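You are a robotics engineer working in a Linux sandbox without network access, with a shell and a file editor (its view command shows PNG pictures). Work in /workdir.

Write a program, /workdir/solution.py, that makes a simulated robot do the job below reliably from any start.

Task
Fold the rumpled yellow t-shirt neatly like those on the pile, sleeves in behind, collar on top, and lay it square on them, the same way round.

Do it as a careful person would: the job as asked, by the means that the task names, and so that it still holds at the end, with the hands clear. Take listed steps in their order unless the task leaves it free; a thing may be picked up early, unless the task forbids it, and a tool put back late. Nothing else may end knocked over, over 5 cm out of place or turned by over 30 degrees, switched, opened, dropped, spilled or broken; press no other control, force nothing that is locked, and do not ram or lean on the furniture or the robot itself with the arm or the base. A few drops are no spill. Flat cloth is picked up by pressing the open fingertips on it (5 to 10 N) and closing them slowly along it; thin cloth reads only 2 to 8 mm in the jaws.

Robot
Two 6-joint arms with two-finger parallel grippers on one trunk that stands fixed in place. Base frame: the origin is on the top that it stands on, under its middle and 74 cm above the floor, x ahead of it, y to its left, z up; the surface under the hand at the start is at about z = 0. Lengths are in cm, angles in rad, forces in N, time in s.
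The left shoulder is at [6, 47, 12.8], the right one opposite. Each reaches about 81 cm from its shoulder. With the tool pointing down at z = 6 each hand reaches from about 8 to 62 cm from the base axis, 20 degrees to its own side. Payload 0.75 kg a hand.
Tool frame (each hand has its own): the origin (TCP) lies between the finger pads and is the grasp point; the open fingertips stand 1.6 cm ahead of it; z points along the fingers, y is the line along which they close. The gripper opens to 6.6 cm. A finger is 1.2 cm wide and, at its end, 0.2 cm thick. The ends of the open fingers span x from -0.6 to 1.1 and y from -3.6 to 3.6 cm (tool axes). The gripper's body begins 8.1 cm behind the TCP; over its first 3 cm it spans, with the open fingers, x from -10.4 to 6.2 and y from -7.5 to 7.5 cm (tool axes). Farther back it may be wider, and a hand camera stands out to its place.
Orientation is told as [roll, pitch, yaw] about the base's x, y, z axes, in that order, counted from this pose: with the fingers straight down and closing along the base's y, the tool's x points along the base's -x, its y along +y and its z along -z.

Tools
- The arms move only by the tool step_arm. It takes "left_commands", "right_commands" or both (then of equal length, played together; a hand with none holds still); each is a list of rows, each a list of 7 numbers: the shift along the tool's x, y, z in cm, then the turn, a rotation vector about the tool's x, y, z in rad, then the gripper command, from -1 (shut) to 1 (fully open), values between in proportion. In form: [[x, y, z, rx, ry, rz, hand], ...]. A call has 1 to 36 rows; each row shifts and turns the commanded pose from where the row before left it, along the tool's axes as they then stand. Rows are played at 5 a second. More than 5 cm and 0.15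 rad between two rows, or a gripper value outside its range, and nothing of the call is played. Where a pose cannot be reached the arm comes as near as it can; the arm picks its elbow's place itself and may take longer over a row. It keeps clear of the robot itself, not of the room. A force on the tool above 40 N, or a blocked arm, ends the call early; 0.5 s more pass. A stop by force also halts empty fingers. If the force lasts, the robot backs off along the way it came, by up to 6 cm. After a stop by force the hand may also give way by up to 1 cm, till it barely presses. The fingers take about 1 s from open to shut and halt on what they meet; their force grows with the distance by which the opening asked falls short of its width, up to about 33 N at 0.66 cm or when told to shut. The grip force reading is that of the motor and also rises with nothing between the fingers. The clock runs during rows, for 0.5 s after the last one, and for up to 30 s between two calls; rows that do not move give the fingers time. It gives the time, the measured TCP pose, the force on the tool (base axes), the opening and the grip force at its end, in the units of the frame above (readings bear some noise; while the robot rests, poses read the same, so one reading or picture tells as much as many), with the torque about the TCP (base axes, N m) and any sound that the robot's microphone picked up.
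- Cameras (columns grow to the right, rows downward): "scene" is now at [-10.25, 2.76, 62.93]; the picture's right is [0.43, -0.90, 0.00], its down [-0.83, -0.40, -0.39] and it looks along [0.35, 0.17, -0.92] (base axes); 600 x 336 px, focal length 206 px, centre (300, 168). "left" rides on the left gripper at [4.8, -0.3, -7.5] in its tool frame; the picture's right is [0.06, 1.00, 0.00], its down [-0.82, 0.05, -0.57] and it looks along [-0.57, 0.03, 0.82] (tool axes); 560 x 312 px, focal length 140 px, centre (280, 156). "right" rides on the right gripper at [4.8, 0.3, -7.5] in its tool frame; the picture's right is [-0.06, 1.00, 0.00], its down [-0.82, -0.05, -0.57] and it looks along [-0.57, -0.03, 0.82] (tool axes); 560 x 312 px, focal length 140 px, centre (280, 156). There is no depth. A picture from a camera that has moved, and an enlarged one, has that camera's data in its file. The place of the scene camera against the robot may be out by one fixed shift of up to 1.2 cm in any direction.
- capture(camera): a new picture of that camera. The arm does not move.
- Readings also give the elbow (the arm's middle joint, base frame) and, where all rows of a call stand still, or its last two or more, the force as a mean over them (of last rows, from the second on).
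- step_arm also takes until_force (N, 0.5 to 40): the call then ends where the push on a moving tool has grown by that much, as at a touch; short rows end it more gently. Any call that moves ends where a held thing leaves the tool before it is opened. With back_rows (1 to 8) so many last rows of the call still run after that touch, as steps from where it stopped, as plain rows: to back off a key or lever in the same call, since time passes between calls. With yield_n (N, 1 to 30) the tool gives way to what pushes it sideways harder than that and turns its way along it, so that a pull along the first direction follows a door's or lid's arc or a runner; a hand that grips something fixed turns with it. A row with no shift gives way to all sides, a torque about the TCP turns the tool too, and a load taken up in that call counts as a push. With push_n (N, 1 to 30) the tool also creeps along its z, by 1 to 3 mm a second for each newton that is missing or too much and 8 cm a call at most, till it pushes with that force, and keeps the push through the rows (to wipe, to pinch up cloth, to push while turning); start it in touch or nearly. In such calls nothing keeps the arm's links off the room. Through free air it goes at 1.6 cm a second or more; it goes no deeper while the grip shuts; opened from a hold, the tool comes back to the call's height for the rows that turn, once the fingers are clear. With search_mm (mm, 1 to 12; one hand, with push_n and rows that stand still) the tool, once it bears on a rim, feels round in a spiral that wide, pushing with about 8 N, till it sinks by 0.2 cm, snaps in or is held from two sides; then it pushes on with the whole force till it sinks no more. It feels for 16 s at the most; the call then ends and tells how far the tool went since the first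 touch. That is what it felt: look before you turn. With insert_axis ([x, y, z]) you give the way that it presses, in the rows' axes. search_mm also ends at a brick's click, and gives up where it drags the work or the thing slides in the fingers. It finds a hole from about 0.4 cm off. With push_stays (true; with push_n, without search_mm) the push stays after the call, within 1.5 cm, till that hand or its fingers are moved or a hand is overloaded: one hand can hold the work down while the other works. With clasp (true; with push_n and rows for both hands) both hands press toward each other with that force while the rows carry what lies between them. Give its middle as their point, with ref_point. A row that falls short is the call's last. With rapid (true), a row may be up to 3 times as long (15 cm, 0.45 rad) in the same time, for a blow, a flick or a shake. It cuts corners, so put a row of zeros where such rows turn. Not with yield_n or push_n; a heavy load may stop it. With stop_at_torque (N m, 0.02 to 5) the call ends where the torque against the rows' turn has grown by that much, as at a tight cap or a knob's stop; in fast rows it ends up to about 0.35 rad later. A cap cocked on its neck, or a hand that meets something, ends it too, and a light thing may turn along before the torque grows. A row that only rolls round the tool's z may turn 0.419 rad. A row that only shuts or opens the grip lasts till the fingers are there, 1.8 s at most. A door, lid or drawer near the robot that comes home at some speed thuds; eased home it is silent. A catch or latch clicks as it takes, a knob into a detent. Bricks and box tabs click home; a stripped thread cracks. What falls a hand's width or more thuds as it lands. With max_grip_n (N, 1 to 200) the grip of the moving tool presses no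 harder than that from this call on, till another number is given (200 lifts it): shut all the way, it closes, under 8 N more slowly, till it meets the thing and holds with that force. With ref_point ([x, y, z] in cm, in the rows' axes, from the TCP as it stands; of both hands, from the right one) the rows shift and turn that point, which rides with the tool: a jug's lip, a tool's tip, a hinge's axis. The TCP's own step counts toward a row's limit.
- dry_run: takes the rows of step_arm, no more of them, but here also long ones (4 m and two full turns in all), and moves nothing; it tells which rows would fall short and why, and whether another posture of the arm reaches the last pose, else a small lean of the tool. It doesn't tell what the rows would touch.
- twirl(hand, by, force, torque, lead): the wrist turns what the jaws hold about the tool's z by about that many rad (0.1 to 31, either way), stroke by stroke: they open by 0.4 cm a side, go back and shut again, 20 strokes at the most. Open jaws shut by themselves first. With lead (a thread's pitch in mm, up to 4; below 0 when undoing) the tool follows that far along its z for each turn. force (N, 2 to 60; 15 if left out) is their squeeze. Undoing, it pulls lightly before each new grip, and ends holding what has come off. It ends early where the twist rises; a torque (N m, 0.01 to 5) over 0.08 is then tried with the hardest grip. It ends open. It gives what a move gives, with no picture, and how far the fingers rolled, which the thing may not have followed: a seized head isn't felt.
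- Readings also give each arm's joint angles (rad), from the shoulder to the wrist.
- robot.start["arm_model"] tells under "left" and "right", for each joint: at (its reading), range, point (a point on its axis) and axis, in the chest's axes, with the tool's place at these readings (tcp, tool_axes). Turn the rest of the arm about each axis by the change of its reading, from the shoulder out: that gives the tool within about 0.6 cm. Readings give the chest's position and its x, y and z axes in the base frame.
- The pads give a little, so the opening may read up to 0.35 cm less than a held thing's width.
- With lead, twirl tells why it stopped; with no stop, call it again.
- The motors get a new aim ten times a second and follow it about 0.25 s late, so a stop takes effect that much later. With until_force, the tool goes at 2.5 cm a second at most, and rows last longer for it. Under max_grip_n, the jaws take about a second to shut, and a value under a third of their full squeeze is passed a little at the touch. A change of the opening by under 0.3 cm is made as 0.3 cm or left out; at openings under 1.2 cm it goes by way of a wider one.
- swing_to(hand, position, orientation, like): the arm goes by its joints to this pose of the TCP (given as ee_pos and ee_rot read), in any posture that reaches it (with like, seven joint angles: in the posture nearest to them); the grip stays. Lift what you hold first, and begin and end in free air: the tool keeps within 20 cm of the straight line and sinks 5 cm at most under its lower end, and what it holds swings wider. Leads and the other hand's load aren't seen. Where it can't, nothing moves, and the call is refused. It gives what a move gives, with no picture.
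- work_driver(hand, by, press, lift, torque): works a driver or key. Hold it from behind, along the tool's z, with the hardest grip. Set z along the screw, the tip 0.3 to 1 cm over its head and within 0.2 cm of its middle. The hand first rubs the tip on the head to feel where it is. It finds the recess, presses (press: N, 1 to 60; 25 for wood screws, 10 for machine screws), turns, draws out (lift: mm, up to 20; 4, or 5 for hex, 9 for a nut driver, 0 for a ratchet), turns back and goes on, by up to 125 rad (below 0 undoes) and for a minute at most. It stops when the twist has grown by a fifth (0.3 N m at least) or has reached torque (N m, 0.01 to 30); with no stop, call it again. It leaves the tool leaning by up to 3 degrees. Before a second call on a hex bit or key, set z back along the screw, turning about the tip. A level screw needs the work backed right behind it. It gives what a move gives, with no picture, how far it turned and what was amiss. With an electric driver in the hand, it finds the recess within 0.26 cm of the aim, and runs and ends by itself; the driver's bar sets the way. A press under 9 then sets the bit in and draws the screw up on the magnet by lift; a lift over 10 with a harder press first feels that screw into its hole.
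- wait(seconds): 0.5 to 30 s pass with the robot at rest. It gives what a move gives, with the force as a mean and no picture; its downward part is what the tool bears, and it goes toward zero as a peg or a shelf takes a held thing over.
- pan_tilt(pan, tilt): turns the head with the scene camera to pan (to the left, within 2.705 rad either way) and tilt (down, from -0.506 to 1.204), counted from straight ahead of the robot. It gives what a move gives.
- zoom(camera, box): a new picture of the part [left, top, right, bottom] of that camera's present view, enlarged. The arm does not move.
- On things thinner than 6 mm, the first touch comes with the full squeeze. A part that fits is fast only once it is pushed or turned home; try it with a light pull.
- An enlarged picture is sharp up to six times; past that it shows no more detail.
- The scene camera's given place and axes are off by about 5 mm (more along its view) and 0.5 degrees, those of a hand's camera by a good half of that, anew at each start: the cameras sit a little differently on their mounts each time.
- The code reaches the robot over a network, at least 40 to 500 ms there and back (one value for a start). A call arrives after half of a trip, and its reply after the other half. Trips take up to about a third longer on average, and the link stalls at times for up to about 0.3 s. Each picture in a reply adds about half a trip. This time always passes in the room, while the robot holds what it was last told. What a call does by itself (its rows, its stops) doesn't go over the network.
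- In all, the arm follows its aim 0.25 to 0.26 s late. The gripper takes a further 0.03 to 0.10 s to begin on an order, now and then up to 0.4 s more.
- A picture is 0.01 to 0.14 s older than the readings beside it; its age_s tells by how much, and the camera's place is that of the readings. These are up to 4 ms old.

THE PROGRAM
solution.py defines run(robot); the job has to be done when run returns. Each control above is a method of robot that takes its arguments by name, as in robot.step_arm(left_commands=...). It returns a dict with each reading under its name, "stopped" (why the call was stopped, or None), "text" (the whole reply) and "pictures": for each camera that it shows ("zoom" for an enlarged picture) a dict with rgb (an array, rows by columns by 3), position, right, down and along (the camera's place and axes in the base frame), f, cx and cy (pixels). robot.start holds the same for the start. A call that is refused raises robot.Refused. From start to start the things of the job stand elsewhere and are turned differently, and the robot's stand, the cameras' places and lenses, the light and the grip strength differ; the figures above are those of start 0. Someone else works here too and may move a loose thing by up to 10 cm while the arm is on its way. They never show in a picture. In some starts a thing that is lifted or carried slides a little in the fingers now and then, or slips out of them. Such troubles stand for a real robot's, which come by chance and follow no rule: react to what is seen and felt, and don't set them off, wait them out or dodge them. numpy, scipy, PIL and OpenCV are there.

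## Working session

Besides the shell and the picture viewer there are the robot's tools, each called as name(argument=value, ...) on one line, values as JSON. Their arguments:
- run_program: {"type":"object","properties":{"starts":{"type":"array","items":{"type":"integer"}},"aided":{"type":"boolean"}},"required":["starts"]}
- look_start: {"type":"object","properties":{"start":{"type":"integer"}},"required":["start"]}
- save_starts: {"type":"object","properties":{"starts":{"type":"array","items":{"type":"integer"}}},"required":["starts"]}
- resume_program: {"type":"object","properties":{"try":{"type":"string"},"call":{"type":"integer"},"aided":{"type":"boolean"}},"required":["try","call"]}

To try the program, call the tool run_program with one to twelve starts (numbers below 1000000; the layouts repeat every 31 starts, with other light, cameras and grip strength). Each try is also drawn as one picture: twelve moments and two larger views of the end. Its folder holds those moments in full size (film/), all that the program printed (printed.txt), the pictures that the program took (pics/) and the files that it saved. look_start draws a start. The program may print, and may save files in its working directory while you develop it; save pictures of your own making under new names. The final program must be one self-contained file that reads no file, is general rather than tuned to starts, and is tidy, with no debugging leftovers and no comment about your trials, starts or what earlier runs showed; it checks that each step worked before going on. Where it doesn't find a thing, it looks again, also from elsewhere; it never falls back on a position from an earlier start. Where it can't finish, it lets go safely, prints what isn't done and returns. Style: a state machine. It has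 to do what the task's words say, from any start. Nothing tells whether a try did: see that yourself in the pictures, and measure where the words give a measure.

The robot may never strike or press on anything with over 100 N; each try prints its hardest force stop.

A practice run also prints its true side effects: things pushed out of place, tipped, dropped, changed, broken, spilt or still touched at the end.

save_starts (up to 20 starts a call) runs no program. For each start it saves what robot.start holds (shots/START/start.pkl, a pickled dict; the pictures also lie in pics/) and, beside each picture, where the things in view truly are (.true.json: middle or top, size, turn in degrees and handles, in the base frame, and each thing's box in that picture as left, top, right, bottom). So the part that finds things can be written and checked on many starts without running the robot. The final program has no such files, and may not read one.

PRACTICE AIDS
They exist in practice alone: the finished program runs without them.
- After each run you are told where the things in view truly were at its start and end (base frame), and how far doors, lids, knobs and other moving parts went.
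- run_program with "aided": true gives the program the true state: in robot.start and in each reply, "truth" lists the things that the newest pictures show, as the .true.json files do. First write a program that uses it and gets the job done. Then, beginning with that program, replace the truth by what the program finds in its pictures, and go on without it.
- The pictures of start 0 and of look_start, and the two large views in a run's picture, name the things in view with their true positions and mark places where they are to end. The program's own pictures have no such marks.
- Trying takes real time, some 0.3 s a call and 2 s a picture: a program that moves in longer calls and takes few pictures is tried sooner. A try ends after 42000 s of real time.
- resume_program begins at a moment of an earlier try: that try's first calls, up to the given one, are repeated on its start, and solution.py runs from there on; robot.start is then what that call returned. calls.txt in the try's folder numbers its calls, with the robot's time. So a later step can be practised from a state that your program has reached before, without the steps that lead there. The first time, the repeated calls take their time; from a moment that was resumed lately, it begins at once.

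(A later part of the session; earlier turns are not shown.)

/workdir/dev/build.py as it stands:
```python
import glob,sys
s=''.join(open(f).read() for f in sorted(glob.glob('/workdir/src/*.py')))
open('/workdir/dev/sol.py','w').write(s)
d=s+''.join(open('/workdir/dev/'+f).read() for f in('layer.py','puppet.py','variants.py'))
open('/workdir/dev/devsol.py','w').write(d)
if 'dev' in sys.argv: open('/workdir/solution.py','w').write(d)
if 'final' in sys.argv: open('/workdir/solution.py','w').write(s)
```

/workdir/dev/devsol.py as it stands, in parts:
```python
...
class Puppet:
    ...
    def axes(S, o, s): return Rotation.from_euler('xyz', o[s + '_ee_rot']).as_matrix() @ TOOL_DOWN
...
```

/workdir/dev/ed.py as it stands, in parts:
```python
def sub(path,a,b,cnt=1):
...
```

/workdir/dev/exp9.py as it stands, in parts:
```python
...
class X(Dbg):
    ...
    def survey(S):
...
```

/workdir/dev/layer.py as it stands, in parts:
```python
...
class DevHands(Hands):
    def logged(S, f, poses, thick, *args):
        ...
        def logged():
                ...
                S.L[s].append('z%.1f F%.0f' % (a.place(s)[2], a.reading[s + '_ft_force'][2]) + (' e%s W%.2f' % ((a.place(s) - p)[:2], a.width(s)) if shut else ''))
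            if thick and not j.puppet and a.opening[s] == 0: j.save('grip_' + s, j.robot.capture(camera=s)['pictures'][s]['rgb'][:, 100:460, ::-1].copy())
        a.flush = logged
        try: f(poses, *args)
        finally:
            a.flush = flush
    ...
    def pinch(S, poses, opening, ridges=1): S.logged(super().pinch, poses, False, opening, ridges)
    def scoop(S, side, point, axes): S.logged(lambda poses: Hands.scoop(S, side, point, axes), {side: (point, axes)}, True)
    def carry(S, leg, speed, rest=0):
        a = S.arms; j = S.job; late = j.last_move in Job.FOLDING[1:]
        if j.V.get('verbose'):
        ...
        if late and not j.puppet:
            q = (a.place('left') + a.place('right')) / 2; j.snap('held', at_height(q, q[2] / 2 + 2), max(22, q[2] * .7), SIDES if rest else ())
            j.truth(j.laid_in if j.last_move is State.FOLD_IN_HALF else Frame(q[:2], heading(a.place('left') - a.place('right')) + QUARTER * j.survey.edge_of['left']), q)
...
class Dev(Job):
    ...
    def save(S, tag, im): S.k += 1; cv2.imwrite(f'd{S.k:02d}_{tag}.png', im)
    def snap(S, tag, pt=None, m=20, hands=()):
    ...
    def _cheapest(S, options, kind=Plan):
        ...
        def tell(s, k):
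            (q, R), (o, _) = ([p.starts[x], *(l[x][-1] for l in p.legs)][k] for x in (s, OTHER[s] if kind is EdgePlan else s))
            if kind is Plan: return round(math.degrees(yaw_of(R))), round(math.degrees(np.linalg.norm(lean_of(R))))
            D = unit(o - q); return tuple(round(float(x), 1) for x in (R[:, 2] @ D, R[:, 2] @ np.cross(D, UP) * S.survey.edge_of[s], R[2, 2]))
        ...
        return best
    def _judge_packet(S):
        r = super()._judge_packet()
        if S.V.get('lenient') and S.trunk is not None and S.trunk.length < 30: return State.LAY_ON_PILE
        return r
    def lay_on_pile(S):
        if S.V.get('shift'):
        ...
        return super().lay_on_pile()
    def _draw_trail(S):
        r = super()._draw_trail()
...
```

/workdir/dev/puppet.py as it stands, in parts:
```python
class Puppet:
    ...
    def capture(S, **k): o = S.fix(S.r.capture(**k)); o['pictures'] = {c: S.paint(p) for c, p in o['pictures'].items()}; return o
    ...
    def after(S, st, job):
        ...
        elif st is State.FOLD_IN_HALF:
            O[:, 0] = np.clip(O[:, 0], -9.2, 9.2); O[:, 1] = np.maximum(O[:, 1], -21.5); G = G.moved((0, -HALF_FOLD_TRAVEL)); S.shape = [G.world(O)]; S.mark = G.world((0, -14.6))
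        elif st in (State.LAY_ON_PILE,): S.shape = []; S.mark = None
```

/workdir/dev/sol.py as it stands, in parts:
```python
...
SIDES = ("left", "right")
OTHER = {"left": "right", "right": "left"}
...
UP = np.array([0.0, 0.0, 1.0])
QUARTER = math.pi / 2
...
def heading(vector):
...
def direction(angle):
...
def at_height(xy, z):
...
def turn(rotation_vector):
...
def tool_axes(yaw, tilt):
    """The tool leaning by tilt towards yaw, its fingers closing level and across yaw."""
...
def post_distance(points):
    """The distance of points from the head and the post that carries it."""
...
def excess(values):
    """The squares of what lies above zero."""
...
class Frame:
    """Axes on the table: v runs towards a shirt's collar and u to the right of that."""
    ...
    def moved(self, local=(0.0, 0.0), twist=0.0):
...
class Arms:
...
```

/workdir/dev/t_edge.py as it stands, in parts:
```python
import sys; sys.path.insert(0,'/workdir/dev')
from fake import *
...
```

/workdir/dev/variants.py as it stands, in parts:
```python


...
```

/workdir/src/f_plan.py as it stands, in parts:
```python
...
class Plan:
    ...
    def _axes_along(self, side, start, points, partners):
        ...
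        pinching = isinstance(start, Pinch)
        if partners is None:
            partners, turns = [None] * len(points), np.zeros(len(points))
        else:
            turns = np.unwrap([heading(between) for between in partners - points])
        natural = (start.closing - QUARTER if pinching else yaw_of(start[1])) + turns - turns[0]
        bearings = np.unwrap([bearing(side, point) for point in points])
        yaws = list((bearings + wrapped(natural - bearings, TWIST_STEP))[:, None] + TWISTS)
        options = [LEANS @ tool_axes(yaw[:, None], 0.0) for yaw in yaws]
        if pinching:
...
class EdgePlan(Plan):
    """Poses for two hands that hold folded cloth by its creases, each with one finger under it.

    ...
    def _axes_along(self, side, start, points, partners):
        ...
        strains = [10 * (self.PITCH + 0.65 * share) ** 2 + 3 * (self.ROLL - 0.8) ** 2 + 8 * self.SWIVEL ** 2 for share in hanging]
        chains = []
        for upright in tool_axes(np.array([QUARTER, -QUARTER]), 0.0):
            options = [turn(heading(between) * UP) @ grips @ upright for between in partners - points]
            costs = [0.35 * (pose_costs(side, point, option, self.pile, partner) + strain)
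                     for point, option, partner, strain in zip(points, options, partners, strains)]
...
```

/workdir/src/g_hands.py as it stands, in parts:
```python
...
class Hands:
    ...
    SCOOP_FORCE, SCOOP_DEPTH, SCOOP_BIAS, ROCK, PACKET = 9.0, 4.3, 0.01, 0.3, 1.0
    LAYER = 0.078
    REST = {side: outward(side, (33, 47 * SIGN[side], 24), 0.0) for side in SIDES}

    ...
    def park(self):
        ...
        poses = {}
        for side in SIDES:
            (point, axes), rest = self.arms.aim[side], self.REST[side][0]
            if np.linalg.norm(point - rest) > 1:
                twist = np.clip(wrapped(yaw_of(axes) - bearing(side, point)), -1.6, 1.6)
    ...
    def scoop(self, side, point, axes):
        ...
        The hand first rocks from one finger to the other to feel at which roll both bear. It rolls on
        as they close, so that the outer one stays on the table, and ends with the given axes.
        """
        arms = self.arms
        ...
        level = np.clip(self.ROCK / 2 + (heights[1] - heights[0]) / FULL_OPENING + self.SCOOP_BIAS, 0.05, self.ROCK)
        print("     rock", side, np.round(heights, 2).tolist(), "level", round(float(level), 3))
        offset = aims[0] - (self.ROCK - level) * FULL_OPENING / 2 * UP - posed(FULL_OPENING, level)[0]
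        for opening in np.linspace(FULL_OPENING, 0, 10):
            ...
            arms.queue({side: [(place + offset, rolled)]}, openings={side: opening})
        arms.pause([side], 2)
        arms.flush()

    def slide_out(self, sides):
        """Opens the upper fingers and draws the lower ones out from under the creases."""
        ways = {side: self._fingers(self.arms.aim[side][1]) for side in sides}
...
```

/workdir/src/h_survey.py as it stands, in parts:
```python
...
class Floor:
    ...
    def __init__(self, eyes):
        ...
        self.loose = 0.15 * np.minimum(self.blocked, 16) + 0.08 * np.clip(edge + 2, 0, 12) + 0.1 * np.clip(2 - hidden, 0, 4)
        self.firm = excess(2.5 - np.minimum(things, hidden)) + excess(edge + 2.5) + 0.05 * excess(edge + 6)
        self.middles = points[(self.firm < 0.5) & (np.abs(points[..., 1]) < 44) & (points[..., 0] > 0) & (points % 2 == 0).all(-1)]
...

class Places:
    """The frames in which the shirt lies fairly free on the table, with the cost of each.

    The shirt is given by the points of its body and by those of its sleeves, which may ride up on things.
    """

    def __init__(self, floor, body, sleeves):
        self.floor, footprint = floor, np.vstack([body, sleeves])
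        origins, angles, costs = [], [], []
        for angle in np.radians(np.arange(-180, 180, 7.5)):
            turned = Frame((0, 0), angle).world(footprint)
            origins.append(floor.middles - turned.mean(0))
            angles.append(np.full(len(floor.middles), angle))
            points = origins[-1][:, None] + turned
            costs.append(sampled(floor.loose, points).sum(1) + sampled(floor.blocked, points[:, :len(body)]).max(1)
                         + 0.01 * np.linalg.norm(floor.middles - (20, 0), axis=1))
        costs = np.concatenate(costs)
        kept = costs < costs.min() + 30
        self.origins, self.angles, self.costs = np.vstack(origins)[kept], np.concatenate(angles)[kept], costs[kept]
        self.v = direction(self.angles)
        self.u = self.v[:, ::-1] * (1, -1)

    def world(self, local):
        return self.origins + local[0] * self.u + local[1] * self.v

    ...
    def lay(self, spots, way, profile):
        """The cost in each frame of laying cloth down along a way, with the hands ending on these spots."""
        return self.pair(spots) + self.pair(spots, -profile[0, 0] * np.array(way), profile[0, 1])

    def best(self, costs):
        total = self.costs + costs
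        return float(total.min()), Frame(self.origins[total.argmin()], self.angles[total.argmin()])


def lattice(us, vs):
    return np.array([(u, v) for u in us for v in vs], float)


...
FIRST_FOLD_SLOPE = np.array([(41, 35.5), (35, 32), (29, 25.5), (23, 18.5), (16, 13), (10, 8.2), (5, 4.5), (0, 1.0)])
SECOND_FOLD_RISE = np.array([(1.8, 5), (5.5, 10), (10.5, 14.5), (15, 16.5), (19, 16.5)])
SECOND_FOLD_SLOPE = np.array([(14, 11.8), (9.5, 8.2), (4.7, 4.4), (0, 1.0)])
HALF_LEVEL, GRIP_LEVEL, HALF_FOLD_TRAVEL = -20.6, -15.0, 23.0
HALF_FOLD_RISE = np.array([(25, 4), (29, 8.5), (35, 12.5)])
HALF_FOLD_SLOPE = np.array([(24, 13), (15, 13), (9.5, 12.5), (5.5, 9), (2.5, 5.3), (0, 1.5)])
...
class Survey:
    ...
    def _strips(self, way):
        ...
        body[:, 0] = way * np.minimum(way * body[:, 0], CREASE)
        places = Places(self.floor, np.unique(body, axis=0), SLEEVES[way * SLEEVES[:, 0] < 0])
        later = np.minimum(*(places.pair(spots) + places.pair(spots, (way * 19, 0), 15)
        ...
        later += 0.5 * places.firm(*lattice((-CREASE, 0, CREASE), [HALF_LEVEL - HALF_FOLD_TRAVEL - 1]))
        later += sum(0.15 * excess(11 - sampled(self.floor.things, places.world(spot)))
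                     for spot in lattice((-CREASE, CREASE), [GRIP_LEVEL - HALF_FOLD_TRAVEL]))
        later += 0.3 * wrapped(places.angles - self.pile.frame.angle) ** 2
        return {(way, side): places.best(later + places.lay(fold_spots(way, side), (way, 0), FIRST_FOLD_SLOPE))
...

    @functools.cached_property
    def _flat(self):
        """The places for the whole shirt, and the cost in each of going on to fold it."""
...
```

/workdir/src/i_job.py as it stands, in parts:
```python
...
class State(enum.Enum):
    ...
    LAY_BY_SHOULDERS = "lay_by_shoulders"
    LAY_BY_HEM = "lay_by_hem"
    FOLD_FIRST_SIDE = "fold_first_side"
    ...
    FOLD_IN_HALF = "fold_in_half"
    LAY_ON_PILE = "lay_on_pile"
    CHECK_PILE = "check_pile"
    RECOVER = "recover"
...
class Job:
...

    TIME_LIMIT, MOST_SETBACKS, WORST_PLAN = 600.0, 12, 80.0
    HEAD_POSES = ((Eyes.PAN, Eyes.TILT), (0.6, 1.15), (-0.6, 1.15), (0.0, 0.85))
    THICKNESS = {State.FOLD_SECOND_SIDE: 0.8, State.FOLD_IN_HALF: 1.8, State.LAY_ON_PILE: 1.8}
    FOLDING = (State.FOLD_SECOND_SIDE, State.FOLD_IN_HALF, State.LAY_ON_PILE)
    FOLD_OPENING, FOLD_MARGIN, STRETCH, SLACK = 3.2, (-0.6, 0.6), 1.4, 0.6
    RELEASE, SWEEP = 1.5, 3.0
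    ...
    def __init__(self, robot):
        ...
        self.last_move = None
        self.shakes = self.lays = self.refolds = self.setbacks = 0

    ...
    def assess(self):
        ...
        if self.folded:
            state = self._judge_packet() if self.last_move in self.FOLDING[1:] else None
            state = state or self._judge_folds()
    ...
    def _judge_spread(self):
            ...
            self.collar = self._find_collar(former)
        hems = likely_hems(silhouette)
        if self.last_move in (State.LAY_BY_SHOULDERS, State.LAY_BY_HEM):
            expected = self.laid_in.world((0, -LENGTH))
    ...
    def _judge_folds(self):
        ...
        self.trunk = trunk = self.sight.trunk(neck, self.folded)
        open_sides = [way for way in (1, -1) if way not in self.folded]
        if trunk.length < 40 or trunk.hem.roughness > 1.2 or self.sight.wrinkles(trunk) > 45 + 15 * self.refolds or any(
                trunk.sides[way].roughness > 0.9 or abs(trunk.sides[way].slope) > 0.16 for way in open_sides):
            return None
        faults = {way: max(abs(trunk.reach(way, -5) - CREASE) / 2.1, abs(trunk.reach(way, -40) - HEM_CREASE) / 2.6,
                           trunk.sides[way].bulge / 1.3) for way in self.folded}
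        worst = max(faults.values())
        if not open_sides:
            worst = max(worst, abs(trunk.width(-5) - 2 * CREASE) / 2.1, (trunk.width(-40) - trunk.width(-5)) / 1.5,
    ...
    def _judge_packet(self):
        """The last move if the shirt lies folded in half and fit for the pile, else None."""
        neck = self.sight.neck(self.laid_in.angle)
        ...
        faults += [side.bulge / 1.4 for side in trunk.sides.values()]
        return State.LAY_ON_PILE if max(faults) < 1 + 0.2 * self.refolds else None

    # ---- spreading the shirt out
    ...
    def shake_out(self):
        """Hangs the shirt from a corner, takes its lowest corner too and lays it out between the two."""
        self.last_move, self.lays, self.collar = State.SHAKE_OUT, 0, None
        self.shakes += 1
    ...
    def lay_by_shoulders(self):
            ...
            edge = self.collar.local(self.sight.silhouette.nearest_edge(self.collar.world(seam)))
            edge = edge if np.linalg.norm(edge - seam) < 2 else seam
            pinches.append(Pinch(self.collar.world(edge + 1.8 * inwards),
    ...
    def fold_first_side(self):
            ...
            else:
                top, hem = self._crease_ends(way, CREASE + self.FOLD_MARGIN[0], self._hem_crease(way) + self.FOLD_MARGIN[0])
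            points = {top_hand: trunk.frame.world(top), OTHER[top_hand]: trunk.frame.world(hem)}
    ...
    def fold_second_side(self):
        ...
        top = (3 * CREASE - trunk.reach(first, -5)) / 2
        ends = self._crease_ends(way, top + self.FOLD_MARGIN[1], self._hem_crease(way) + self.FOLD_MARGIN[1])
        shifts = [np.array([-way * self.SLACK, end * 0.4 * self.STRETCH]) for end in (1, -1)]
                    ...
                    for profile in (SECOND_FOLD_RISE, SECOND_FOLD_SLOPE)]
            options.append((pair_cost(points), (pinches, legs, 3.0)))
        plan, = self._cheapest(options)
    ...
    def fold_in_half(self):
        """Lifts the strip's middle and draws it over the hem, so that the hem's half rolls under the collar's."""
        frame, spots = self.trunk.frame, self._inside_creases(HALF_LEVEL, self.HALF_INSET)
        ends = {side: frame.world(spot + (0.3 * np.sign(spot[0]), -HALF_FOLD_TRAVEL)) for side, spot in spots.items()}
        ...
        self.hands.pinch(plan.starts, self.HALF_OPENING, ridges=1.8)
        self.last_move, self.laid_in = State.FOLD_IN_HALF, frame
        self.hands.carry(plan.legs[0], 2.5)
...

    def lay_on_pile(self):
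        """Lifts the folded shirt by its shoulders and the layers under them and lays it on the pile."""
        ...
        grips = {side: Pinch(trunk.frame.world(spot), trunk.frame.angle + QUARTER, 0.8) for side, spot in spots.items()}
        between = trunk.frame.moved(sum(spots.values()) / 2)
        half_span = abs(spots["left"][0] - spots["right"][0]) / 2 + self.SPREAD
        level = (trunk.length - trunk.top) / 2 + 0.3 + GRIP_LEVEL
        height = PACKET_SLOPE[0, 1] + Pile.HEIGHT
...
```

View /workdir/view/a.png

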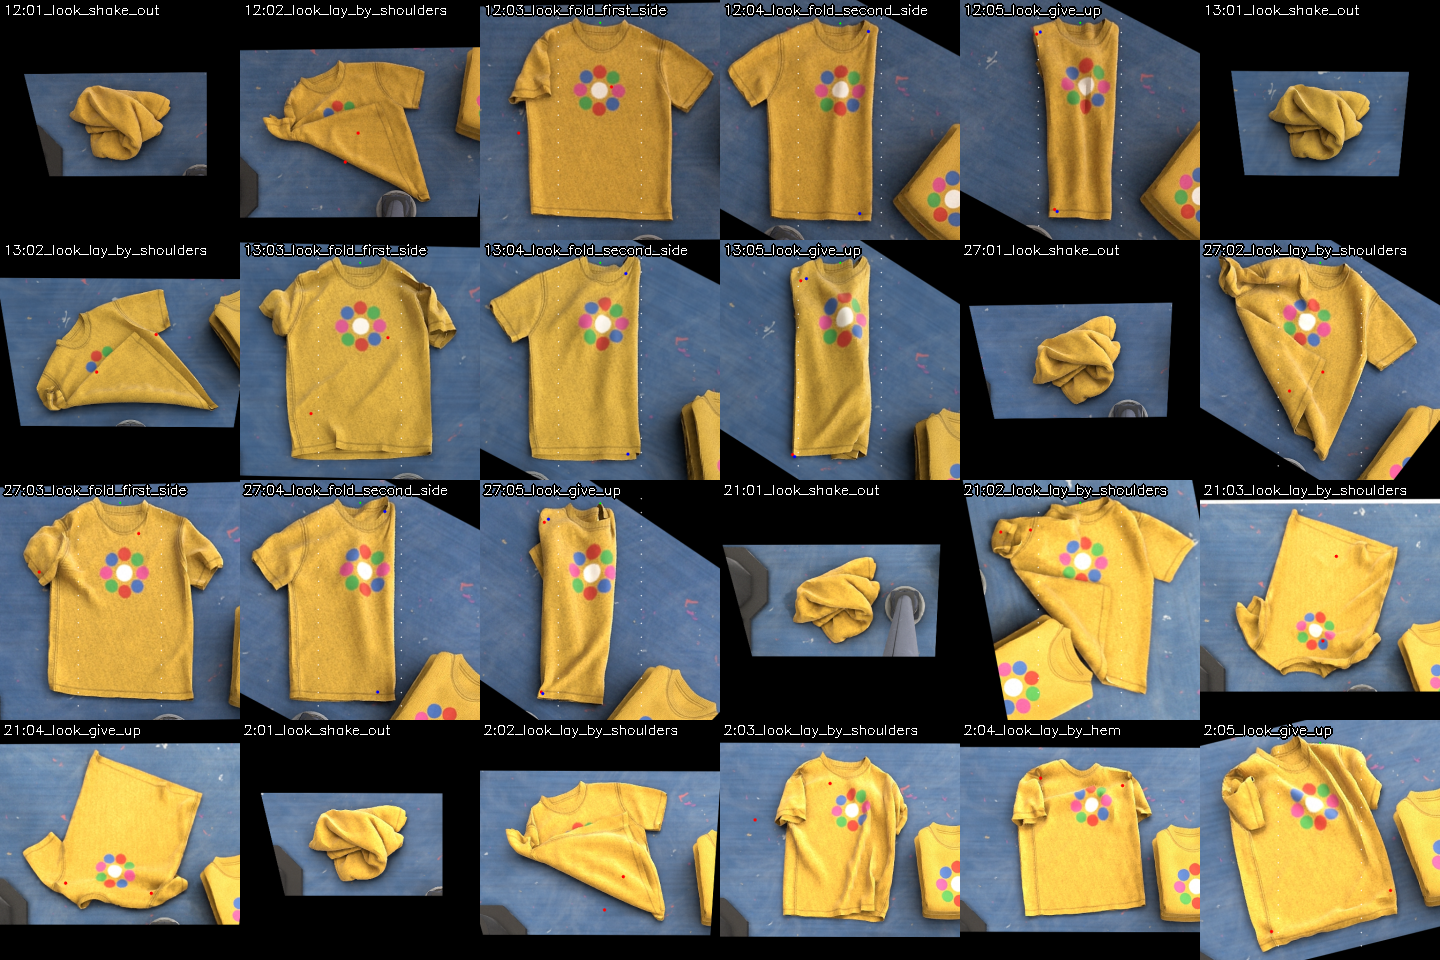

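```bash
cd /workdir && cat > /tmp/e1.py <<'EOF'
import sys; sys.path.insert(0,'/workdir/dev')
from ed import *
H='/workdir/src/h_survey.py'; J='/workdir/src/i_job.py'; G='/workdir/src/g_hands.py'; F='/workdir/src/f_plan.py'
# corridor
sub(H,'''        self.firm = excess(2.5''','''        post = post_distance(at_height(points[..., None, :], np.broadcast_to((8, 18, 28), (*things.shape, 3)))).min(-1)
        self.snags = 0.06 * np.minimum(excess(3 - things), 25) + 0.12 * excess(5 - post)
        self.firm = excess(2.5''')
sub(H,'''        """The cost in each frame of laying cloth down along a way, with the hands ending on these spots."""
        return self.pair(spots) + self.pair(spots, -profile[0, 0] * np.array(way), profile[0, 1])
''','''        """The cost in each frame of laying cloth down along a way, with the hands ending on these spots."""
        back, between = -profile[0, 0] * np.array(way), spots["left"] - spots["right"]
        curtain = spots["right"] + np.outer(np.linspace(-0.08, 1.08, 8), between)
        snags = sum(sampled(self.floor.snags, self.world(spot + share * back)) for spot in curtain for share in (0.6, 0.8, 1))
        return self.pair(spots) + self.pair(spots, back, profile[0, 1]) + snags

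    def room_to_scoop(self, spot):
        """The cost in each frame of the things in the way of a hand that scoops up the crease at this spot."""
        beside = [sampled(self.floor.things, self.world(spot + (np.sign(spot[0]) * u, v))) for u in (1, 4.5, 8) for v in (-2, 2)]
        return excess(0.8 - np.min(beside, 0)) + self.firm(spot)
''')
between(H,'class Places:','def lattice','''class Places:
    """Frames on the table, each with a cost, and the further costs of working in them."""

    def __init__(self, floor, origins, angles, costs):
        self.floor, self.origins, self.angles, self.costs = floor, origins, angles, costs
        self.v = direction(angles)
        self.u = self.v[:, ::-1] * (1, -1)

    @classmethod
    def free_for(cls, floor, body, sleeves):
        """The frames in which a shirt lies fairly free, given the points of its body and of its sleeves, which may ride up on things."""
        origins, angles, costs = [], [], []
        for angle in np.radians(np.arange(-180, 180, 7.5)):
            turned = Frame((0, 0), angle).world(np.vstack([body, sleeves]))
            origins.append(floor.middles - turned.mean(0))
            angles.append(np.full(len(floor.middles), angle))
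            points = origins[-1][:, None] + turned
            costs.append(sampled(floor.loose, points).sum(1) + sampled(floor.blocked, points[:, :len(body)]).max(1)
                         + 0.01 * np.linalg.norm(floor.middles - (20, 0), axis=1))
        costs = np.concatenate(costs)
        kept = costs < costs.min() + 30
        return cls(floor, np.vstack(origins)[kept], np.concatenate(angles)[kept], costs[kept])

'''+open(H).read().split('self.u = self.v[:, ::-1] * (1, -1)\n\n')[1].split('def lattice')[0])
s=open(H).read().replace('Places(self.floor,','Places.free_for(self.floor,'); open(H,'w').write(s)
between(H,'SECOND_FOLD_RISE =','HALF_FOLD_RISE =','''SECOND_FOLD_RISE = np.array([(1.8, 3.4), (4.4, 6.3), (7.5, 9.4), (11, 12.5), (14.3, 14.8), (17.5, 15.7)])
SECOND_FOLD_SLOPE = np.array([(13.5, 11.7), (9.2, 8.1), (4.6, 4.4), (0, 1.0)])
HALF_LEVEL, GRIP_FROM_FOLD, HALF_FOLD_TRAVEL = -21.2, 5.4, 23.0
''')
between(H,'        later += sum(0.15 * excess(11','        later += 0.3 * wrapped','''        later += sum(0.3 * excess(13 - np.linalg.norm(places.world(spot - (0, HALF_FOLD_TRAVEL)), axis=1)) for spot in middle.values())
        cramped = [places.room_to_scoop(spot) for spot in lattice((-CREASE, CREASE), [HALF_LEVEL + GRIP_FROM_FOLD - HALF_FOLD_TRAVEL])]
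        later += np.minimum(0.4 * np.maximum(*cramped), 4) + 0.5 * np.minimum(*cramped)
''')
sub(H,'''    @functools.cached_property
    def _flat(self):''','''    def packet(self, frame, creases, shifts):
        """How ill the hands could scoop up a folded shirt at these spots of its creases, after each of some shifts."""
        places = Places(self.floor, frame.world(shifts), np.full(len(shifts), frame.angle), 0.0)
        return (sum(map(places.room_to_scoop, creases.values())) + places.pair(creases)
                + snug_cost({side: places.world(spot) for side, spot in creases.items()})
                + 0.5 * places.firm(*lattice((-CREASE, 0, CREASE), (0, HALF_LEVEL))))

    @functools.cached_property
    def _flat(self):''')
# single-hand edge plan
sub(F,'''        chains = []
        for upright in tool_axes(np.array([QUARTER, -QUARTER]), 0.0):
            options = [turn(heading(between) * UP) @ grips @ upright for between in partners - points]
''','''        if partners is None:
            partners, headings = [None] * len(points), [start.closing] * len(points)
        else:
            headings = [heading(between) for between in partners - points]
        chains = []
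        for upright in tool_axes(np.array([QUARTER, -QUARTER]), 0.0):
            options = [turn(angle * UP) @ grips @ upright for angle in headings]
''')
sub(F,'"""Poses for two hands that hold folded cloth by its creases, each with one finger under it.','"""Poses for hands that hold folded cloth by its creases, each with one finger under it.')
sub(G,'''        print("     rock", side, np.round(heights, 2).tolist(), "level", round(float(level), 3))\n''','')
sub(G,'''        arms.pause([side], 2)
        arms.flush()

    def slide_out''','''        arms.pause([side], 2)
        arms.flush()
        return arms.holds_cloth(side) and arms.width(side) > self.PACKET_LAYERS * self.LAYER

    def slide_out''')
sub(G,'''        as they close, so that the outer one stays on the table, and ends with the given axes.
''','''        as they close, so that the outer one stays on the table, and ends with the given axes. Tells
        whether it holds all the layers.
''')
sub(G,'    LAYER = 0.078\n','    LAYER, PACKET_LAYERS = 0.078, 7\n')
# job
sub(J,'''    LAY_ON_PILE = "lay_on_pile"''','''    SHIFT_PACKET = "shift_packet"
    LAY_ON_PILE = "lay_on_pile"''')
between(J,'    THICKNESS = ','    FOLD_OPENING','''    THICKNESS = {State.FOLD_SECOND_SIDE: 0.8, State.FOLD_IN_HALF: 1.4}
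    FOLDING = (State.FOLD_SECOND_SIDE, State.FOLD_IN_HALF, State.SHIFT_PACKET, State.LAY_ON_PILE)
''')
sub(J,'FOLD_OPENING, FOLD_MARGIN, STRETCH, SLACK = 3.2, (-0.6, 0.6), 1.4, 0.6','FOLD_OPENING, STRETCH, SLACK = 3.2, 1.4, 0.6\n    FIRST_MARGINS, SECOND_MARGINS, HEM_RISE = (-0.4, -0.5), (0.2, -0.3), 0.72')
sub(J,'CREASE + self.FOLD_MARGIN[0], self._hem_crease(way) + self.FOLD_MARGIN[0])','CREASE + self.FIRST_MARGINS[0], self._hem_crease(way) + self.FIRST_MARGINS[1])')
between(J,'        ends = self._crease_ends(way, top + self.FOLD_MARGIN[1]','            options.append((pair_cost(points), (pinches, legs, 3.0)))','''        ends = self._crease_ends(way, top + self.SECOND_MARGINS[0], self._hem_crease(way) + self.SECOND_MARGINS[1])
        shifts = [np.array([-way * self.SLACK, end * 0.4 * self.STRETCH]) for end in (1, -1)]
        options = []
        for spots, shift, scale in zip(both_ways(*ends), both_ways(*shifts), both_ways(1.0, self.HEM_RISE)):
            points = {side: frame.world(spot) for side, spot in spots.items()}
            pinches = {side: Pinch(point, frame.angle + QUARTER, strictness=8) for side, point in points.items()}
            legs = [{side: lay_points(frame.world(spots[side] + shift[side]), way * frame.u, (profile - (0, 1)) * scale[side] + (0, 1))
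                     for side in SIDES} for profile in (SECOND_FOLD_RISE, SECOND_FOLD_SLOPE)]
''')
sub(J,"state = self._judge_packet() if self.last_move in self.FOLDING[1:] else None","state = self._judge_packet() if self.last_move is State.FOLD_IN_HALF else None")
sub(J,'''        return State.LAY_ON_PILE if max(faults) < 1 + 0.2 * self.refolds else None
''','''        if max(faults) > 1 + 0.2 * self.refolds or self.scoops >= 4:
            return None
        stay, = self.survey.packet(trunk.frame, self._inside_creases(GRIP_FROM_FOLD - trunk.length, 0), np.zeros((1, 2)))
        cramped = min(map(cost_of, self._shifts().values())) < stay
        return State.SHIFT_PACKET if cramped and self.scoops < 3 else State.LAY_ON_PILE
''')
sub(J,'"""The last move if the shirt lies folded in half and fit for the pile, else None."""','"""The next move if the shirt lies folded in half and fit for the pile, else None."""')
sub(J,'self.shakes = self.lays = self.refolds = self.setbacks = 0','self.shakes = self.lays = self.refolds = self.scoops = self.setbacks = 0')
sub(J,'''        frame, spots = self.trunk.frame, self._inside_creases(HALF_LEVEL, self.HALF_INSET)''','''        frame, spots = self.trunk.frame, self._inside_creases(-self.trunk.length / 2, self.HALF_INSET)''')
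sub(J,'self.last_move, self.laid_in = State.FOLD_IN_HALF, frame','self.last_move, self.laid_in, self.scoops = State.FOLD_IN_HALF, frame, 0')
between(J,'    def lay_on_pile(self):','        between = trunk.frame.moved','''    def _shifts(self):
        """For each hand, the best shift by which it could draw the folded shirt towards its own side: (cost, shift)."""
        trunk, best = self.trunk, {}
        creases, middles = (self._inside_creases(level, 0) for level in (GRIP_FROM_FOLD - trunk.length, -trunk.length / 2))
        here = Places(self.survey.floor, trunk.frame.origin[None], np.array([trunk.frame.angle]), 0.0)
        for side, way in self.survey.edge_of.items():
            shifts = np.array([(way * pull, slant * pull) for pull in range(3, 17) for slant in np.linspace(-0.8, 0.8, 9)])
            costs = self.survey.packet(trunk.frame, creases, shifts) + 0.1 * np.linalg.norm(shifts, axis=1)
            best[side] = 1.5 + costs.min() + here.room_to_scoop(middles[side])[0], shifts[costs.argmin()]
        return best

    def _edge_grips(self, level):
        """Where the hands are to pin the folded shirt as they scoop up its creases at this level."""
        frame = self.trunk.frame
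        return {side: Pinch(frame.world(spot), heading(-self.survey.edge_of[side] * frame.u), 0.8)
                for side, spot in self._inside_creases(level, self.hands.SCOOP_DEPTH).items()}

    def shift_packet(self):
        """Draws the folded shirt by one crease to where both hands have room beside it."""
        frame, grips, options = self.trunk.frame, self._edge_grips(-self.trunk.length / 2), []
        for side, (cost, shift) in self._shifts().items():
            start = grips[side].point
            end = start + at_height(frame.world(shift) - frame.origin, 0.0)
            drag = np.array([start + 1.5 * UP, end + 1.5 * UP, end + 0.5 * UP])
            options.append((cost, ({side: grips[side]}, [{side: drag}], self.survey.edge_of), side))
        plan, side = self._cheapest(options, EdgePlan)
        self.scoops += 1
        if self.hands.scoop(side, *plan.starts[side]):
            offset = self.arms.aim[side][0] - plan.starts[side][0]
            self.hands.carry({side: [(point + offset, None) for point, _ in plan.legs[0][side]]}, 2.0)
        self.hands.slide_out([side])
        return State.ASSESS

    def lay_on_pile(self):
        """Lifts the folded shirt by its creases near the fold and lays it on the pile, collar first."""
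        trunk, grip_level = self.trunk, GRIP_FROM_FOLD - self.trunk.length
        grips, spots = self._edge_grips(grip_level), self._inside_creases(grip_level, self.hands.SCOOP_DEPTH)
''')
sub(J,'+ 0.3 + GRIP_LEVEL','+ 0.3 + grip_level')
sub(J,'''        for side in SIDES:
            self.hands.scoop(side, *plan.starts[side])
        self.last_move''','''        for count, side in enumerate(SIDES, 1):
            if not self.hands.scoop(side, *plan.starts[side]):
                self.scoops += 1
                self.hands.slide_out(SIDES[:count])
                return State.ASSESS
        self.last_move''')
# half-folded shirts
between(J,'        open_sides = [way for way in (1, -1) if way not in self.folded]','        faults = {way: max(abs(trunk.reach','''        open_sides = [way for way in (1, -1) if way not in self.folded]
        if trunk.length < 39 or trunk.hem.roughness > 1.5 or self.refolds >= self.MOST_REFOLDS:
            return None
        if self.sight.wrinkles(trunk) > 45 + 15 * self.refolds or any(
                trunk.sides[way].roughness > 0.9 or abs(trunk.sides[way].slope) > 0.16 for way in open_sides):
            self.refolds, self.sides_to_fold = self.refolds + 1, self.folded
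            return State.FOLD_FIRST_SIDE
''')
sub(J,'TIME_LIMIT, MOST_SETBACKS, WORST_PLAN = 600.0, 12, 80.0','TIME_LIMIT, MOST_SETBACKS, MOST_REFOLDS, WORST_PLAN = 600.0, 12, 5, 80.0')
sub(J,'''        hems = likely_hems(silhouette)
''','''        if self.collar is not None and silhouette.distance(self.collar.world(lattice((-12.5, 12.5), [-4]))).max() > 2.5:
            self.collar = None
        hems = likely_hems(silhouette)
''')
sub(J,'edge = edge if np.linalg.norm(edge - seam) < 2 else seam','edge = seam if self.sight.silhouette.distance(self.collar.world(seam)) < -2 else edge')
sub(J,'self.last_move, self.lays, self.collar = State.SHAKE_OUT, 0, None','self.last_move, self.collar, self.lays, self.refolds = State.SHAKE_OUT, None, 0, 0')
EOF
cat dev/ed.py; python /tmp/e1.py && sed -n 48,100p src/h_survey.py
```

```text
def sub(path,a,b,cnt=1):
    s=open('/workdir/'+path).read(); assert a in s,(path,a); open('/workdir/'+path,'w').write(s.replace(a,b,cnt))
def between(path,a,b,new):
    s=open('/workdir/'+path).read(); i=s.index(a); j=s.index(b,i) if b else len(s); open('/workdir/'+path,'w').write(s[:i]+new+s[j:])Traceback (most recent call last):
  File "/tmp/e1.py", line 5, in <module>
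    sub(H,'''        self.firm = excess(2.5''','''        post = post_distance(at_height(points[..., None, :], np.broadcast_to((8, 18, 28), (*things.shape, 3)))).min(-1)
    ~~~^^^^^^^^^^^^^^^^^^^^^^^^^^^^^^^^^^^^^^^^^^^^^^^^^^^^^^^^^^^^^^^^^^^^^^^^^^^^^^^^^^^^^^^^^^^^^^^^^^^^^^^^^^^^^^^^^^^^^^^^^^^^^^^^^^^^^^^^^^^^^^^^^^^^^^^^^^^^^^^^^^
            self.snags = 0.06 * np.minimum(excess(3 - things), 25) + 0.12 * excess(5 - post)
            ^^^^^^^^^^^^^^^^^^^^^^^^^^^^^^^^^^^^^^^^^^^^^^^^^^^^^^^^^^^^^^^^^^^^^^^^^^^^^^^^
            self.firm = excess(2.5''')
            ^^^^^^^^^^^^^^^^^^^^^^^^^^
  File "/workdir/dev/ed.py", line 2, in sub
    s=open('/workdir/'+path).read(); assert a in s,(path,a); open('/workdir/'+path,'w').write(s.replace(a,b,cnt))
      ~~~~^^^^^^^^^^^^^^^^^^
FileNotFoundError: [Errno 2] No such file or directory: '/workdir//workdir/src/h_survey.py'
```

```bash
cd /workdir && cat > dev/ed.py <<'EOF'
import os
P=lambda p: os.path.join('/workdir',p)
def sub(path,a,b,cnt=1):
    s=open(P(path)).read(); assert a in s,(path,a); open(P(path),'w').write(s.replace(a,b,cnt))
def between(path,a,b,new):
    s=open(P(path)).read(); i=s.index(a); j=s.index(b,i) if b else len(s); open(P(path),'w').write(s[:i]+new+s[j:])
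EOF
python - <<'EOF'
s=open('/tmp/e1.py').read()
s=s.replace("post = post_distance(at_height(points[..., None, :], np.broadcast_to((8, 18, 28), (*things.shape, 3)))).min(-1)","post = np.min([post_distance(at_height(points, height)) for height in (8, 18, 28)], 0)")
open('/tmp/e1.py','w').write(s)
EOF
python /tmp/e1.py && cat > /tmp/e2.py <<'EOF'
import sys; sys.path.insert(0,'/workdir/dev')
from ed import *
L='dev/layer.py'
between(L,'    def lay_on_pile(S):','    def _draw_trail','')
sub(L,'        try: f(poses, *args)\n','        try: return f(poses, *args)\n')
sub(L,'def scoop(S, side, point, axes): S.logged(','def scoop(S, side, point, axes): return S.logged(')
sub(L,"            if thick and not j.puppet and a.opening[s] == 0: j.save('grip_' + s, j.robot.capture(camera=s)['pictures'][s]['rgb'][:, 100:460, ::-1].copy())\n","")
sub(L,"late = j.last_move in Job.FOLDING[1:]","late = j.last_move is State.LAY_ON_PILE and len(leg) == 2")
sub(L,"j.snap('held', at_height(q, q[2] / 2 + 2), max(22, q[2] * .7), SIDES if rest else ())","j.snap('held', at_height(q, q[2] / 2 + 2), max(22, q[2] * .7))")
sub(L,"""            (q, R), (o, _) = ([p.starts[x], *(l[x][-1] for l in p.legs)][k] for x in (s, OTHER[s] if kind is EdgePlan else s))
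            if kind is Plan: return""","""            (q, R), (o, _) = ([p.starts[x], *(l[x][-1] for l in p.legs)][k] for x in (s, OTHER[s] if len(p.starts) == 2 else s))
            if kind is Plan or len(p.starts) == 1: return""")
between(L,'    def _judge_packet(S):','    def _draw_trail','''    def _judge_packet(S):
        r = super()._judge_packet(); t = S.trunk
        if t is not None and t.length < 30: print('   packet', r, 'stay %.1f' % S.survey.packet(t.frame, S._inside_creases(GRIP_FROM_FOLD - t.length, 0), np.zeros((1, 2)))[0], {s: (round(float(c), 1), d) for s, (c, d) in S._shifts().items()})
        return r
''')
sub('dev/puppet.py',"G = G.moved((0, -HALF_FOLD_TRAVEL)); S.shape = [G.world(O)]; S.mark = G.world((0, -14.6))","G = G.moved((0, -HALF_FOLD_TRAVEL)); S.shape = [G.world(O)]; S.mark = G.world((0, -14.6))\n        elif st is State.SHIFT_PACKET:\n            (s, w), = job.plan.legs[0].items(); d = (w[-1][0] - job.plan.starts[s][0])[:2]; S.shape = [S.shape[0] + d]; S.mark = S.mark + d")
open('/workdir/dev/variants.py','w').write('''

BASE = dict(air=0, verbose=1, TIME_LIMIT=150, MOST_SETBACKS=2)
VAR = {}
''')
EOF
python /tmp/e2.py && python dev/build.py dev && time python dev/fake.py 25 "dict(TIME_LIMIT=400,verbose=2)" | cut -c1-260 | grep -v "press\|laid"
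```

```text
===== 25
[0] 0s/0 CALIBRATE
   pile [ 23.8 -22. ] 23 strips {'1l': (9.6, [35.0, 12.0], 38), '1r': (60.7, [21.0, 10.0], -68), '-1l': (10.7, [31.0, 17.0], 38), '-1r': (30.1, [37.0, 6.0], -38)}
[4] 1s/1 look area 352 print 0 collar 0.33 hems [51.1]
[4] 1s/1 SHAKE_OUT
   plan [15.8, 18.8] 0.3 ['left', ([34.0, 17.0], 38)] {'l': [(-56, 10), (-56, 72), (-56, 12)]} 0.1s
   plan [15.5, 27.3] 0.5 [([42.0, 9.0], 165)] {'l': [(-56, 12), (-19, 48), (-19, 12)], 'r': [(33, 5), (70, 36), (70, 12)]} 0.2s
[34] 48s/3 look area 1069 print 61 collar 0.13 hems [15.6, 18.6] | folded () len 33.3 top 1.9 hem(r 7.96 s -0.31) side-1(26.5..0.2 r 0.06 b 0.1) side1(32.2..-3.2 r 1.41 b 1.7) print [ -3.  -11.8] wr 0
[34] 48s/3 LAY_BY_SHOULDERS
   plan [146.9, 14.7] 1.3 [([35.0, 12.0], 0)] {'r': [(80, 50), (56, 48), (56, 36)], 'l': [(-42, 10), (-66, 24), (-66, 12)]} 0.2s
[52] 78s/4 look area 1467 print 62 collar 0.15 hems [0.0, 16.5] | folded () len 43.3 top 0.7 hem(r 0.00 s -0.00) side-1(15.3..15.3 r 0.00 b 0.0) side1(15.3..15.3 r 0.00 b 0.0) print [  0.  -14.8] wr 0
[52] 78s/4 FOLD_FIRST_SIDE
   plan [10.3, 62.3, 12.1, 129.3] 2.1 [1, ([35.0, 12.0], 38)] {'l': [(0, 40), (38, 12), (38, 12)], 'r': [(0, 5), (38, 84), (38, 24)]} 0.4s
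[69] 108s/4 look area 1104 print 62 | folded (1,) len 43.5 top 0.7 hem(r 0.03 s 0.01) side-1(15.4..15.3 r 0.04 b 0.0) side1(8.9..8.0 r 0.03 b 0.1) print [  0.1 -14.8] wr 0
[69] 108s/4 FOLD_SECOND_SIDE
   plan [0.0, 162.5] 0.5 [] {'l': [(37, 0), (30, 24), (37, 12)], 'r': [(37, 0), (30, 0), (37, 0)]} 0.2s
[85] 133s/5 look area 729 print 62 | folded (1, -1) len 43.2 top 0.7 hem(r 0.05 s -0.00) side-1(8.9..7.9 r 0.03 b 0.1) side1(8.8..7.8 r 0.04 b 0.1) print [ -0.  -14.7] wr 0
[85] 133s/5 FOLD_IN_HALF
   plan [0.0] 4.7 [] {'l': [(-53, 30), (-53, 36), (-53, 36)], 'r': [(-63, 30), (-63, 60), (-63, 12)]} 0.2s
   packet State.SHIFT_PACKET stay 20.9 {'left': (2.0, array([-4. ,  2.4])), 'right': (4.8, array([15., 12.]))}
[101] 159s/5 look area 391 print 60 | folded (1, -1) len 21.4 top 0.7 hem(r 0.02 s 0.00) side-1(9.1..9.2 r 0.02 b 0.0) side1(9.1..9.2 r 0.03 b 0.1) print [ -0.  -14.5] wr 0
[101] 159s/5 SHIFT_PACKET
   plan [2.0, 4.8] 2.2 ['left'] {'l': [(-143, 32), (-143, 32)]} 0.0sTraceback (most recent call last):
  File "/workdir/dev/fake.py", line 37, in <module>
    V={**D.BASE,'verbose':0,**eval(sys.argv[2] if len(sys.argv)>2 else '{}')}; p=D.Puppet(Fake(int(s)),False,V); j=D.Dev(p,V,p); print('=====',s); j.run()
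                                                                                                                                                   ~~~~~^^
  File "/workdir/dev/devsol.py", line 1451, in run
    state = getattr(self, state.value)()
  File "/workdir/dev/devsol.py", line 1988, in g
    try: r = f()
             ~^^
  File "/workdir/dev/devsol.py", line 1817, in shift_packet
    self.hands.carry({side: [(point + offset, None) for point, _ in plan.legs[0][side]]}, 2.0)
    ~~~~~~~~~~~~~~~~^^^^^^^^^^^^^^^^^^^^^^^^^^^^^^^^^^^^^^^^^^^^^^^^^^^^^^^^^^^^^^^^^^^^^^^^^^
  File "/workdir/dev/devsol.py", line 1955, in carry
    c = [max(float(pose_costs(s, *leg[s][k], j.eyes.pile, leg[OTHER[s]][k][0] if len(leg) == 2 else None)) for s in leg) for k in range(len(next(iter(leg.values()))))]
         ~~~^^^^^^^^^^^^^^^^^^^^^^^^^^^^^^^^^^^^^^^^^^^^^^^^^^^^^^^^^^^^^^^^^^^^^^^^^^^^^^^^^^^^^^^^^^^^^^^^^^^^^^^^^^^^
  File "/workdir/dev/devsol.py", line 1955, in <genexpr>
    c = [max(float(pose_costs(s, *leg[s][k], j.eyes.pile, leg[OTHER[s]][k][0] if len(leg) == 2 else None)) for s in leg) for k in range(len(next(iter(leg.values()))))]
                   ~~~~~~~~~~^^^^^^^^^^^^^^^^^^^^^^^^^^^^^^^^^^^^^^^^^^^^^^^^^^^^^^^^^^^^^^^^^^^^^^^^^^^^
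  File "/workdir/dev/devsol.py", line 809, in pose_costs
    span, stoop, bend, forearm = arm_posture(side, point + 1.0 * UP, axes)
                                 ~~~~~~~~~~~^^^^^^^^^^^^^^^^^^^^^^^^^^^^^^
  File "/workdir/dev/devsol.py", line 108, in arm_posture
    wrist = point - HAND * axes[..., 2] - SHOULDER[side]
                           ~~~~^^^^^^^^
TypeError: 'NoneType' object is not subscriptable

real	0m6.097s
user	0m6.063s
sys	0m0.271s
```

```bash
cd /workdir && cat > /tmp/e3.py <<'EOF'
import sys; sys.path.insert(0,'/workdir/dev')
from ed import *
H='src/h_survey.py'; J='src/i_job.py'
sub(J,'''            offset = self.arms.aim[side][0] - plan.starts[side][0]
            self.hands.carry({side: [(point + offset, None) for point, _ in plan.legs[0][side]]}, 2.0)''','''            start, axes = plan.starts[side]
            self.hands.carry({side: [(self.arms.aim[side][0] + point - start, axes) for point, _ in plan.legs[0][side]]}, 2.0)''')
between(J,'    def _shifts(self):','    def _edge_grips','''    def _shifts(self):
        """For each hand, the best shift by which it could draw the folded shirt towards its own side: (cost, shift)."""
        trunk, best = self.trunk, {}
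        creases, middles = (self._inside_creases(level, 0) for level in (GRIP_FROM_FOLD - trunk.length, -trunk.length / 2))
        for side, way in self.survey.edge_of.items():
            shifts = np.array([(way * pull, slant * pull) for pull in range(3, 15) for slant in np.linspace(-0.8, 0.8, 9)])
            costs = 1.5 + 0.1 * np.linalg.norm(shifts, axis=1) + self.survey.packet(trunk.frame, creases, shifts)
            costs += np.max([self.survey.shifted(trunk.frame, share * shifts).room_to_scoop(middles[side]) for share in (0, 0.5, 1)], 0)
            best[side] = costs.min(), shifts[costs.argmin()]
        return best

''')
sub(H,'''    def packet(self, frame, creases, shifts):''','''    def shifted(self, frame, shifts):
        return Places(self.floor, frame.world(shifts), np.full(len(shifts), frame.angle), 0.0)

    def packet(self, frame, creases, shifts):''')
sub(H,'''        places = Places(self.floor, frame.world(shifts), np.full(len(shifts), frame.angle), 0.0)
        return (sum''','''        places = self.shifted(frame, shifts)
        return (sum''')
EOF
python /tmp/e3.py && python dev/build.py dev && cat > dev/allfake.sh <<'EOF'
#!/bin/bash
# usage: allfake.sh starts
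cd /workdir; echo $1 | tr ',' '\n' | xargs -P2 -I{} sh -c 'python dev/fake.py {} "dict(TIME_LIMIT=400,verbose=2,MOST_SETBACKS=0)" > /tmp/fake_{}.txt 2>&1'
python - $1 <<'PY'
import sys,re
for s in sys.argv[1].split(','):
    o=s.rjust(2)+' '; st=''
    for l in open(f'/tmp/fake_{s}.txt'):
        m=re.match(r'\[\d+\] \S+ ([A-Z_]+)$',l.strip())
        if m: st=m[1]; o+='' if st in('CALIBRATE','CHECK_PILE') else '|'+{'SHAKE_OUT':'sh','LAY_BY_SHOULDERS':'ls','LAY_BY_HEM':'lh','FOLD_FIRST_SIDE':'f1','FOLD_SECOND_SIDE':'f2','FOLD_IN_HALF':'half','SHIFT_PACKET':'shift','LAY_ON_PILE':'pile'}.get(st,st)+' '
        m=re.match(r'\s+plan \[(.*?)\] (\S+) (\[.*?\]) \{',l)
        if m: o+='%.0f+%.0f '%(min(map(float,m[1].split(','))),float(m[2]))+(re.sub(r'\.0|[ \[\]\']','',m[3])+' ' if st in('FOLD_FIRST_SIDE','LAY_BY_SHOULDERS') else '')
        if 'no plan' in l: o+='NOPLAN'+l.split('plan')[1].strip()[:60]+' '
        if 'Error' in l: o+=l.strip()[:80]
    print(o[:300])
PY
EOF
chmod +x dev/allfake.sh; time dev/allfake.sh 0,1,2,3,4,5,7,8,9,10,11,12,13,14,15,16,17,18,19,21,23,24,25,26,27,28,29,30
```

```text
 0 |sh 50+3 40+1 |ls 40+4 (35,22,150) |f1 36+10 -1,(32,21,15) |f2 0+1 |half 0+4 |shift 3+3 |pile 0+16 |DONE 
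 1 |sh 62+1 61+0 |ls 47+2 (26,-15,-120) |f1 18+1 1,(17,-14,-105) |f2 0+0 |half 0+5 |pile 0+19 |DONE 
 2 |sh 23+0 23+1 |ls 20+1 (37,12,0) |f1 16+8 -1,(31,19,30) |f2 0+1 |half 0+4 |pile 0+12 |DONE 
 3 |sh 37+1 36+0 |ls 28+2 (30,-15,-128) |f1 10+1 1,(19,-14,-112) |f2 1+0 |half 0+4 |pile 0+18 |DONE 
 4 |sh 24+1 18+1 |ls 18+2 (31,14,150) |f1 16+3 -1,(31,19,30) |f2 0+1 |half 0+4 |pile 0+16 |DONE 
 5 |sh 18+0 17+0 |ls 16+1 (37,12,0) |f1 13+4 1,(33,14,38) |f2 0+1 |half 0+5 |shift 2+2 |pile 0+10 |DONE 
 7 |sh 8+0 8+1 |ls 6+1 (37,10,0) |f1 4+2 1,(37,9,45) |f2 0+1 |half 0+5 |pile 0+20 |DONE 
 8 |sh 12+0 12+0 |ls 11+1 (37,12,0) |f1 6+2 1,(37,12,38) |f2 0+0 |half 0+5 |pile 0+21 |DONE 
 9 |sh 10+0 10+0 |ls 9+1 (37,12,0) |f1 6+2 1,(35,12,38) |f2 0+0 |half 0+5 |pile 0+17 |DONE 
10 |sh 103+1 102+0 |ls 88+2 (30,-18,-135) |f1 67+2 1,(27,-19,-98) |f2 0+0 |half 0+6 |shift 15+3 |shift 10+2 |pile 0+13 |DONE 
11 |sh 28+1 21+1 |ls 21+2 (33,16,158) |f1 18+6 -1,(32,21,22) |f2 0+1 |half 0+3 |pile 0+10 |DONE 
12 |sh 11+0 11+0 |ls 8+1 (35,10,7) |f1 6+2 1,(37,12,38) |f2 0+0 |half 0+5 |pile 0+18 |DONE 
13 |sh 5+0 5+1 |ls 5+1 (35,10,7) |f1 3+2 1,(37,7,45) |f2 0+1 |half 0+4 |pile 0+22 |DONE 
14 |sh 11+0 11+0 |ls 8+1 (37,12,0) |f1 5+2 1,(35,12,38) |f2 0+0 |half 0+4 |pile 0+15 |DONE 
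15 |sh 9+0 8+0 |ls 8+1 (37,12,0) |f1 6+2 1,(35,12,38) |f2 0+0 |half 0+4 |pile 0+13 |DONE 
16 |sh 5+0 5+0 |ls 4+1 (35,10,7) |f1 3+2 1,(37,7,45) |f2 0+1 |half 0+4 |pile NOPLAN[(0.0, 321.8), (0.0, 322.4)] |GIVE_UP 
17 |sh 8+0 7+1 |ls 7+1 (37,12,0) |f1 4+2 1,(35,10,38) |f2 0+0 |half 0+4 |pile NOPLAN[(0.0, 334.2), (0.0, 334.6)] |GIVE_UP 
18 |sh 59+1 58+0 |ls 46+2 (24,-11,-105) |f1 16+1 1,(17,-12,-105) |f2 0+0 |half 0+4 |pile 0+42 |DONE 
19 |sh 9+0 9+1 |ls 8+2 (31,12,158) |f1 5+3 -1,(30,12,60) |f2 0+1 |half 0+7 |shift 3+2 |pile 0+20 |DONE 
21 |sh 15+0 15+1 |ls 13+2 (31,12,158) |f1 9+3 -1,(31,17,38) |f2 0+1 |half 0+6 |pile 0+10 |DONE 
23 |sh 238+25 227+12 |ls 198+5 (17,-22,-7) |f1 159+71 -1,(13,-19,-180) |f2 3+6 |half 0+4 |pile 0+18 |DONE 
24 |sh 8+0 8+0 |ls 7+1 (37,12,0) |f1 5+2 1,(35,12,38) |f2 0+0 |half 0+4 |pile 0+14 |DONE 
25 |sh 16+0 16+0 |ls 15+1 (35,12,0) |f1 10+2 1,(35,12,38) |f2 0+0 |half 0+5 |shift 2+2 |pile 0+12 |DONE 
26 |sh 9+0 9+1 |ls 8+2 (33,16,7) |f1 4+1 1,(37,11,45) |f2 0+1 |half 0+5 |pile 0+10 |DONE 
27 |sh 8+0 8+0 |ls 8+1 (37,12,0) |f1 5+2 1,(35,12,38) |f2 0+0 |half 0+4 |pile 0+16 |DONE 
28 |sh 29+1 21+1 |ls 21+2 (33,16,158) |f1 18+6 -1,(32,19,22) |f2 0+1 |half 0+3 |pile 0+12 |DONE 
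29 |sh 6+0 6+1 |ls 6+1 (35,10,7) |f1 3+2 1,(37,6,38) |f2 0+1 |half 0+3 |pile 0+12 |DONE 
30 |sh 21+0 21+0 |ls 18+1 (33,16,7) |f1 13+2 1,(35,15,45) |f2 0+1 |half 0+7 |shift 2+2 |pile 0+17 |DONE 
real	1m41.477s
user	3m13.854s
sys	0m6.416s
```

```bash
cd /workdir && cp -r src old/src026 && python dev/build.py dev
```

```text
(no output)
```

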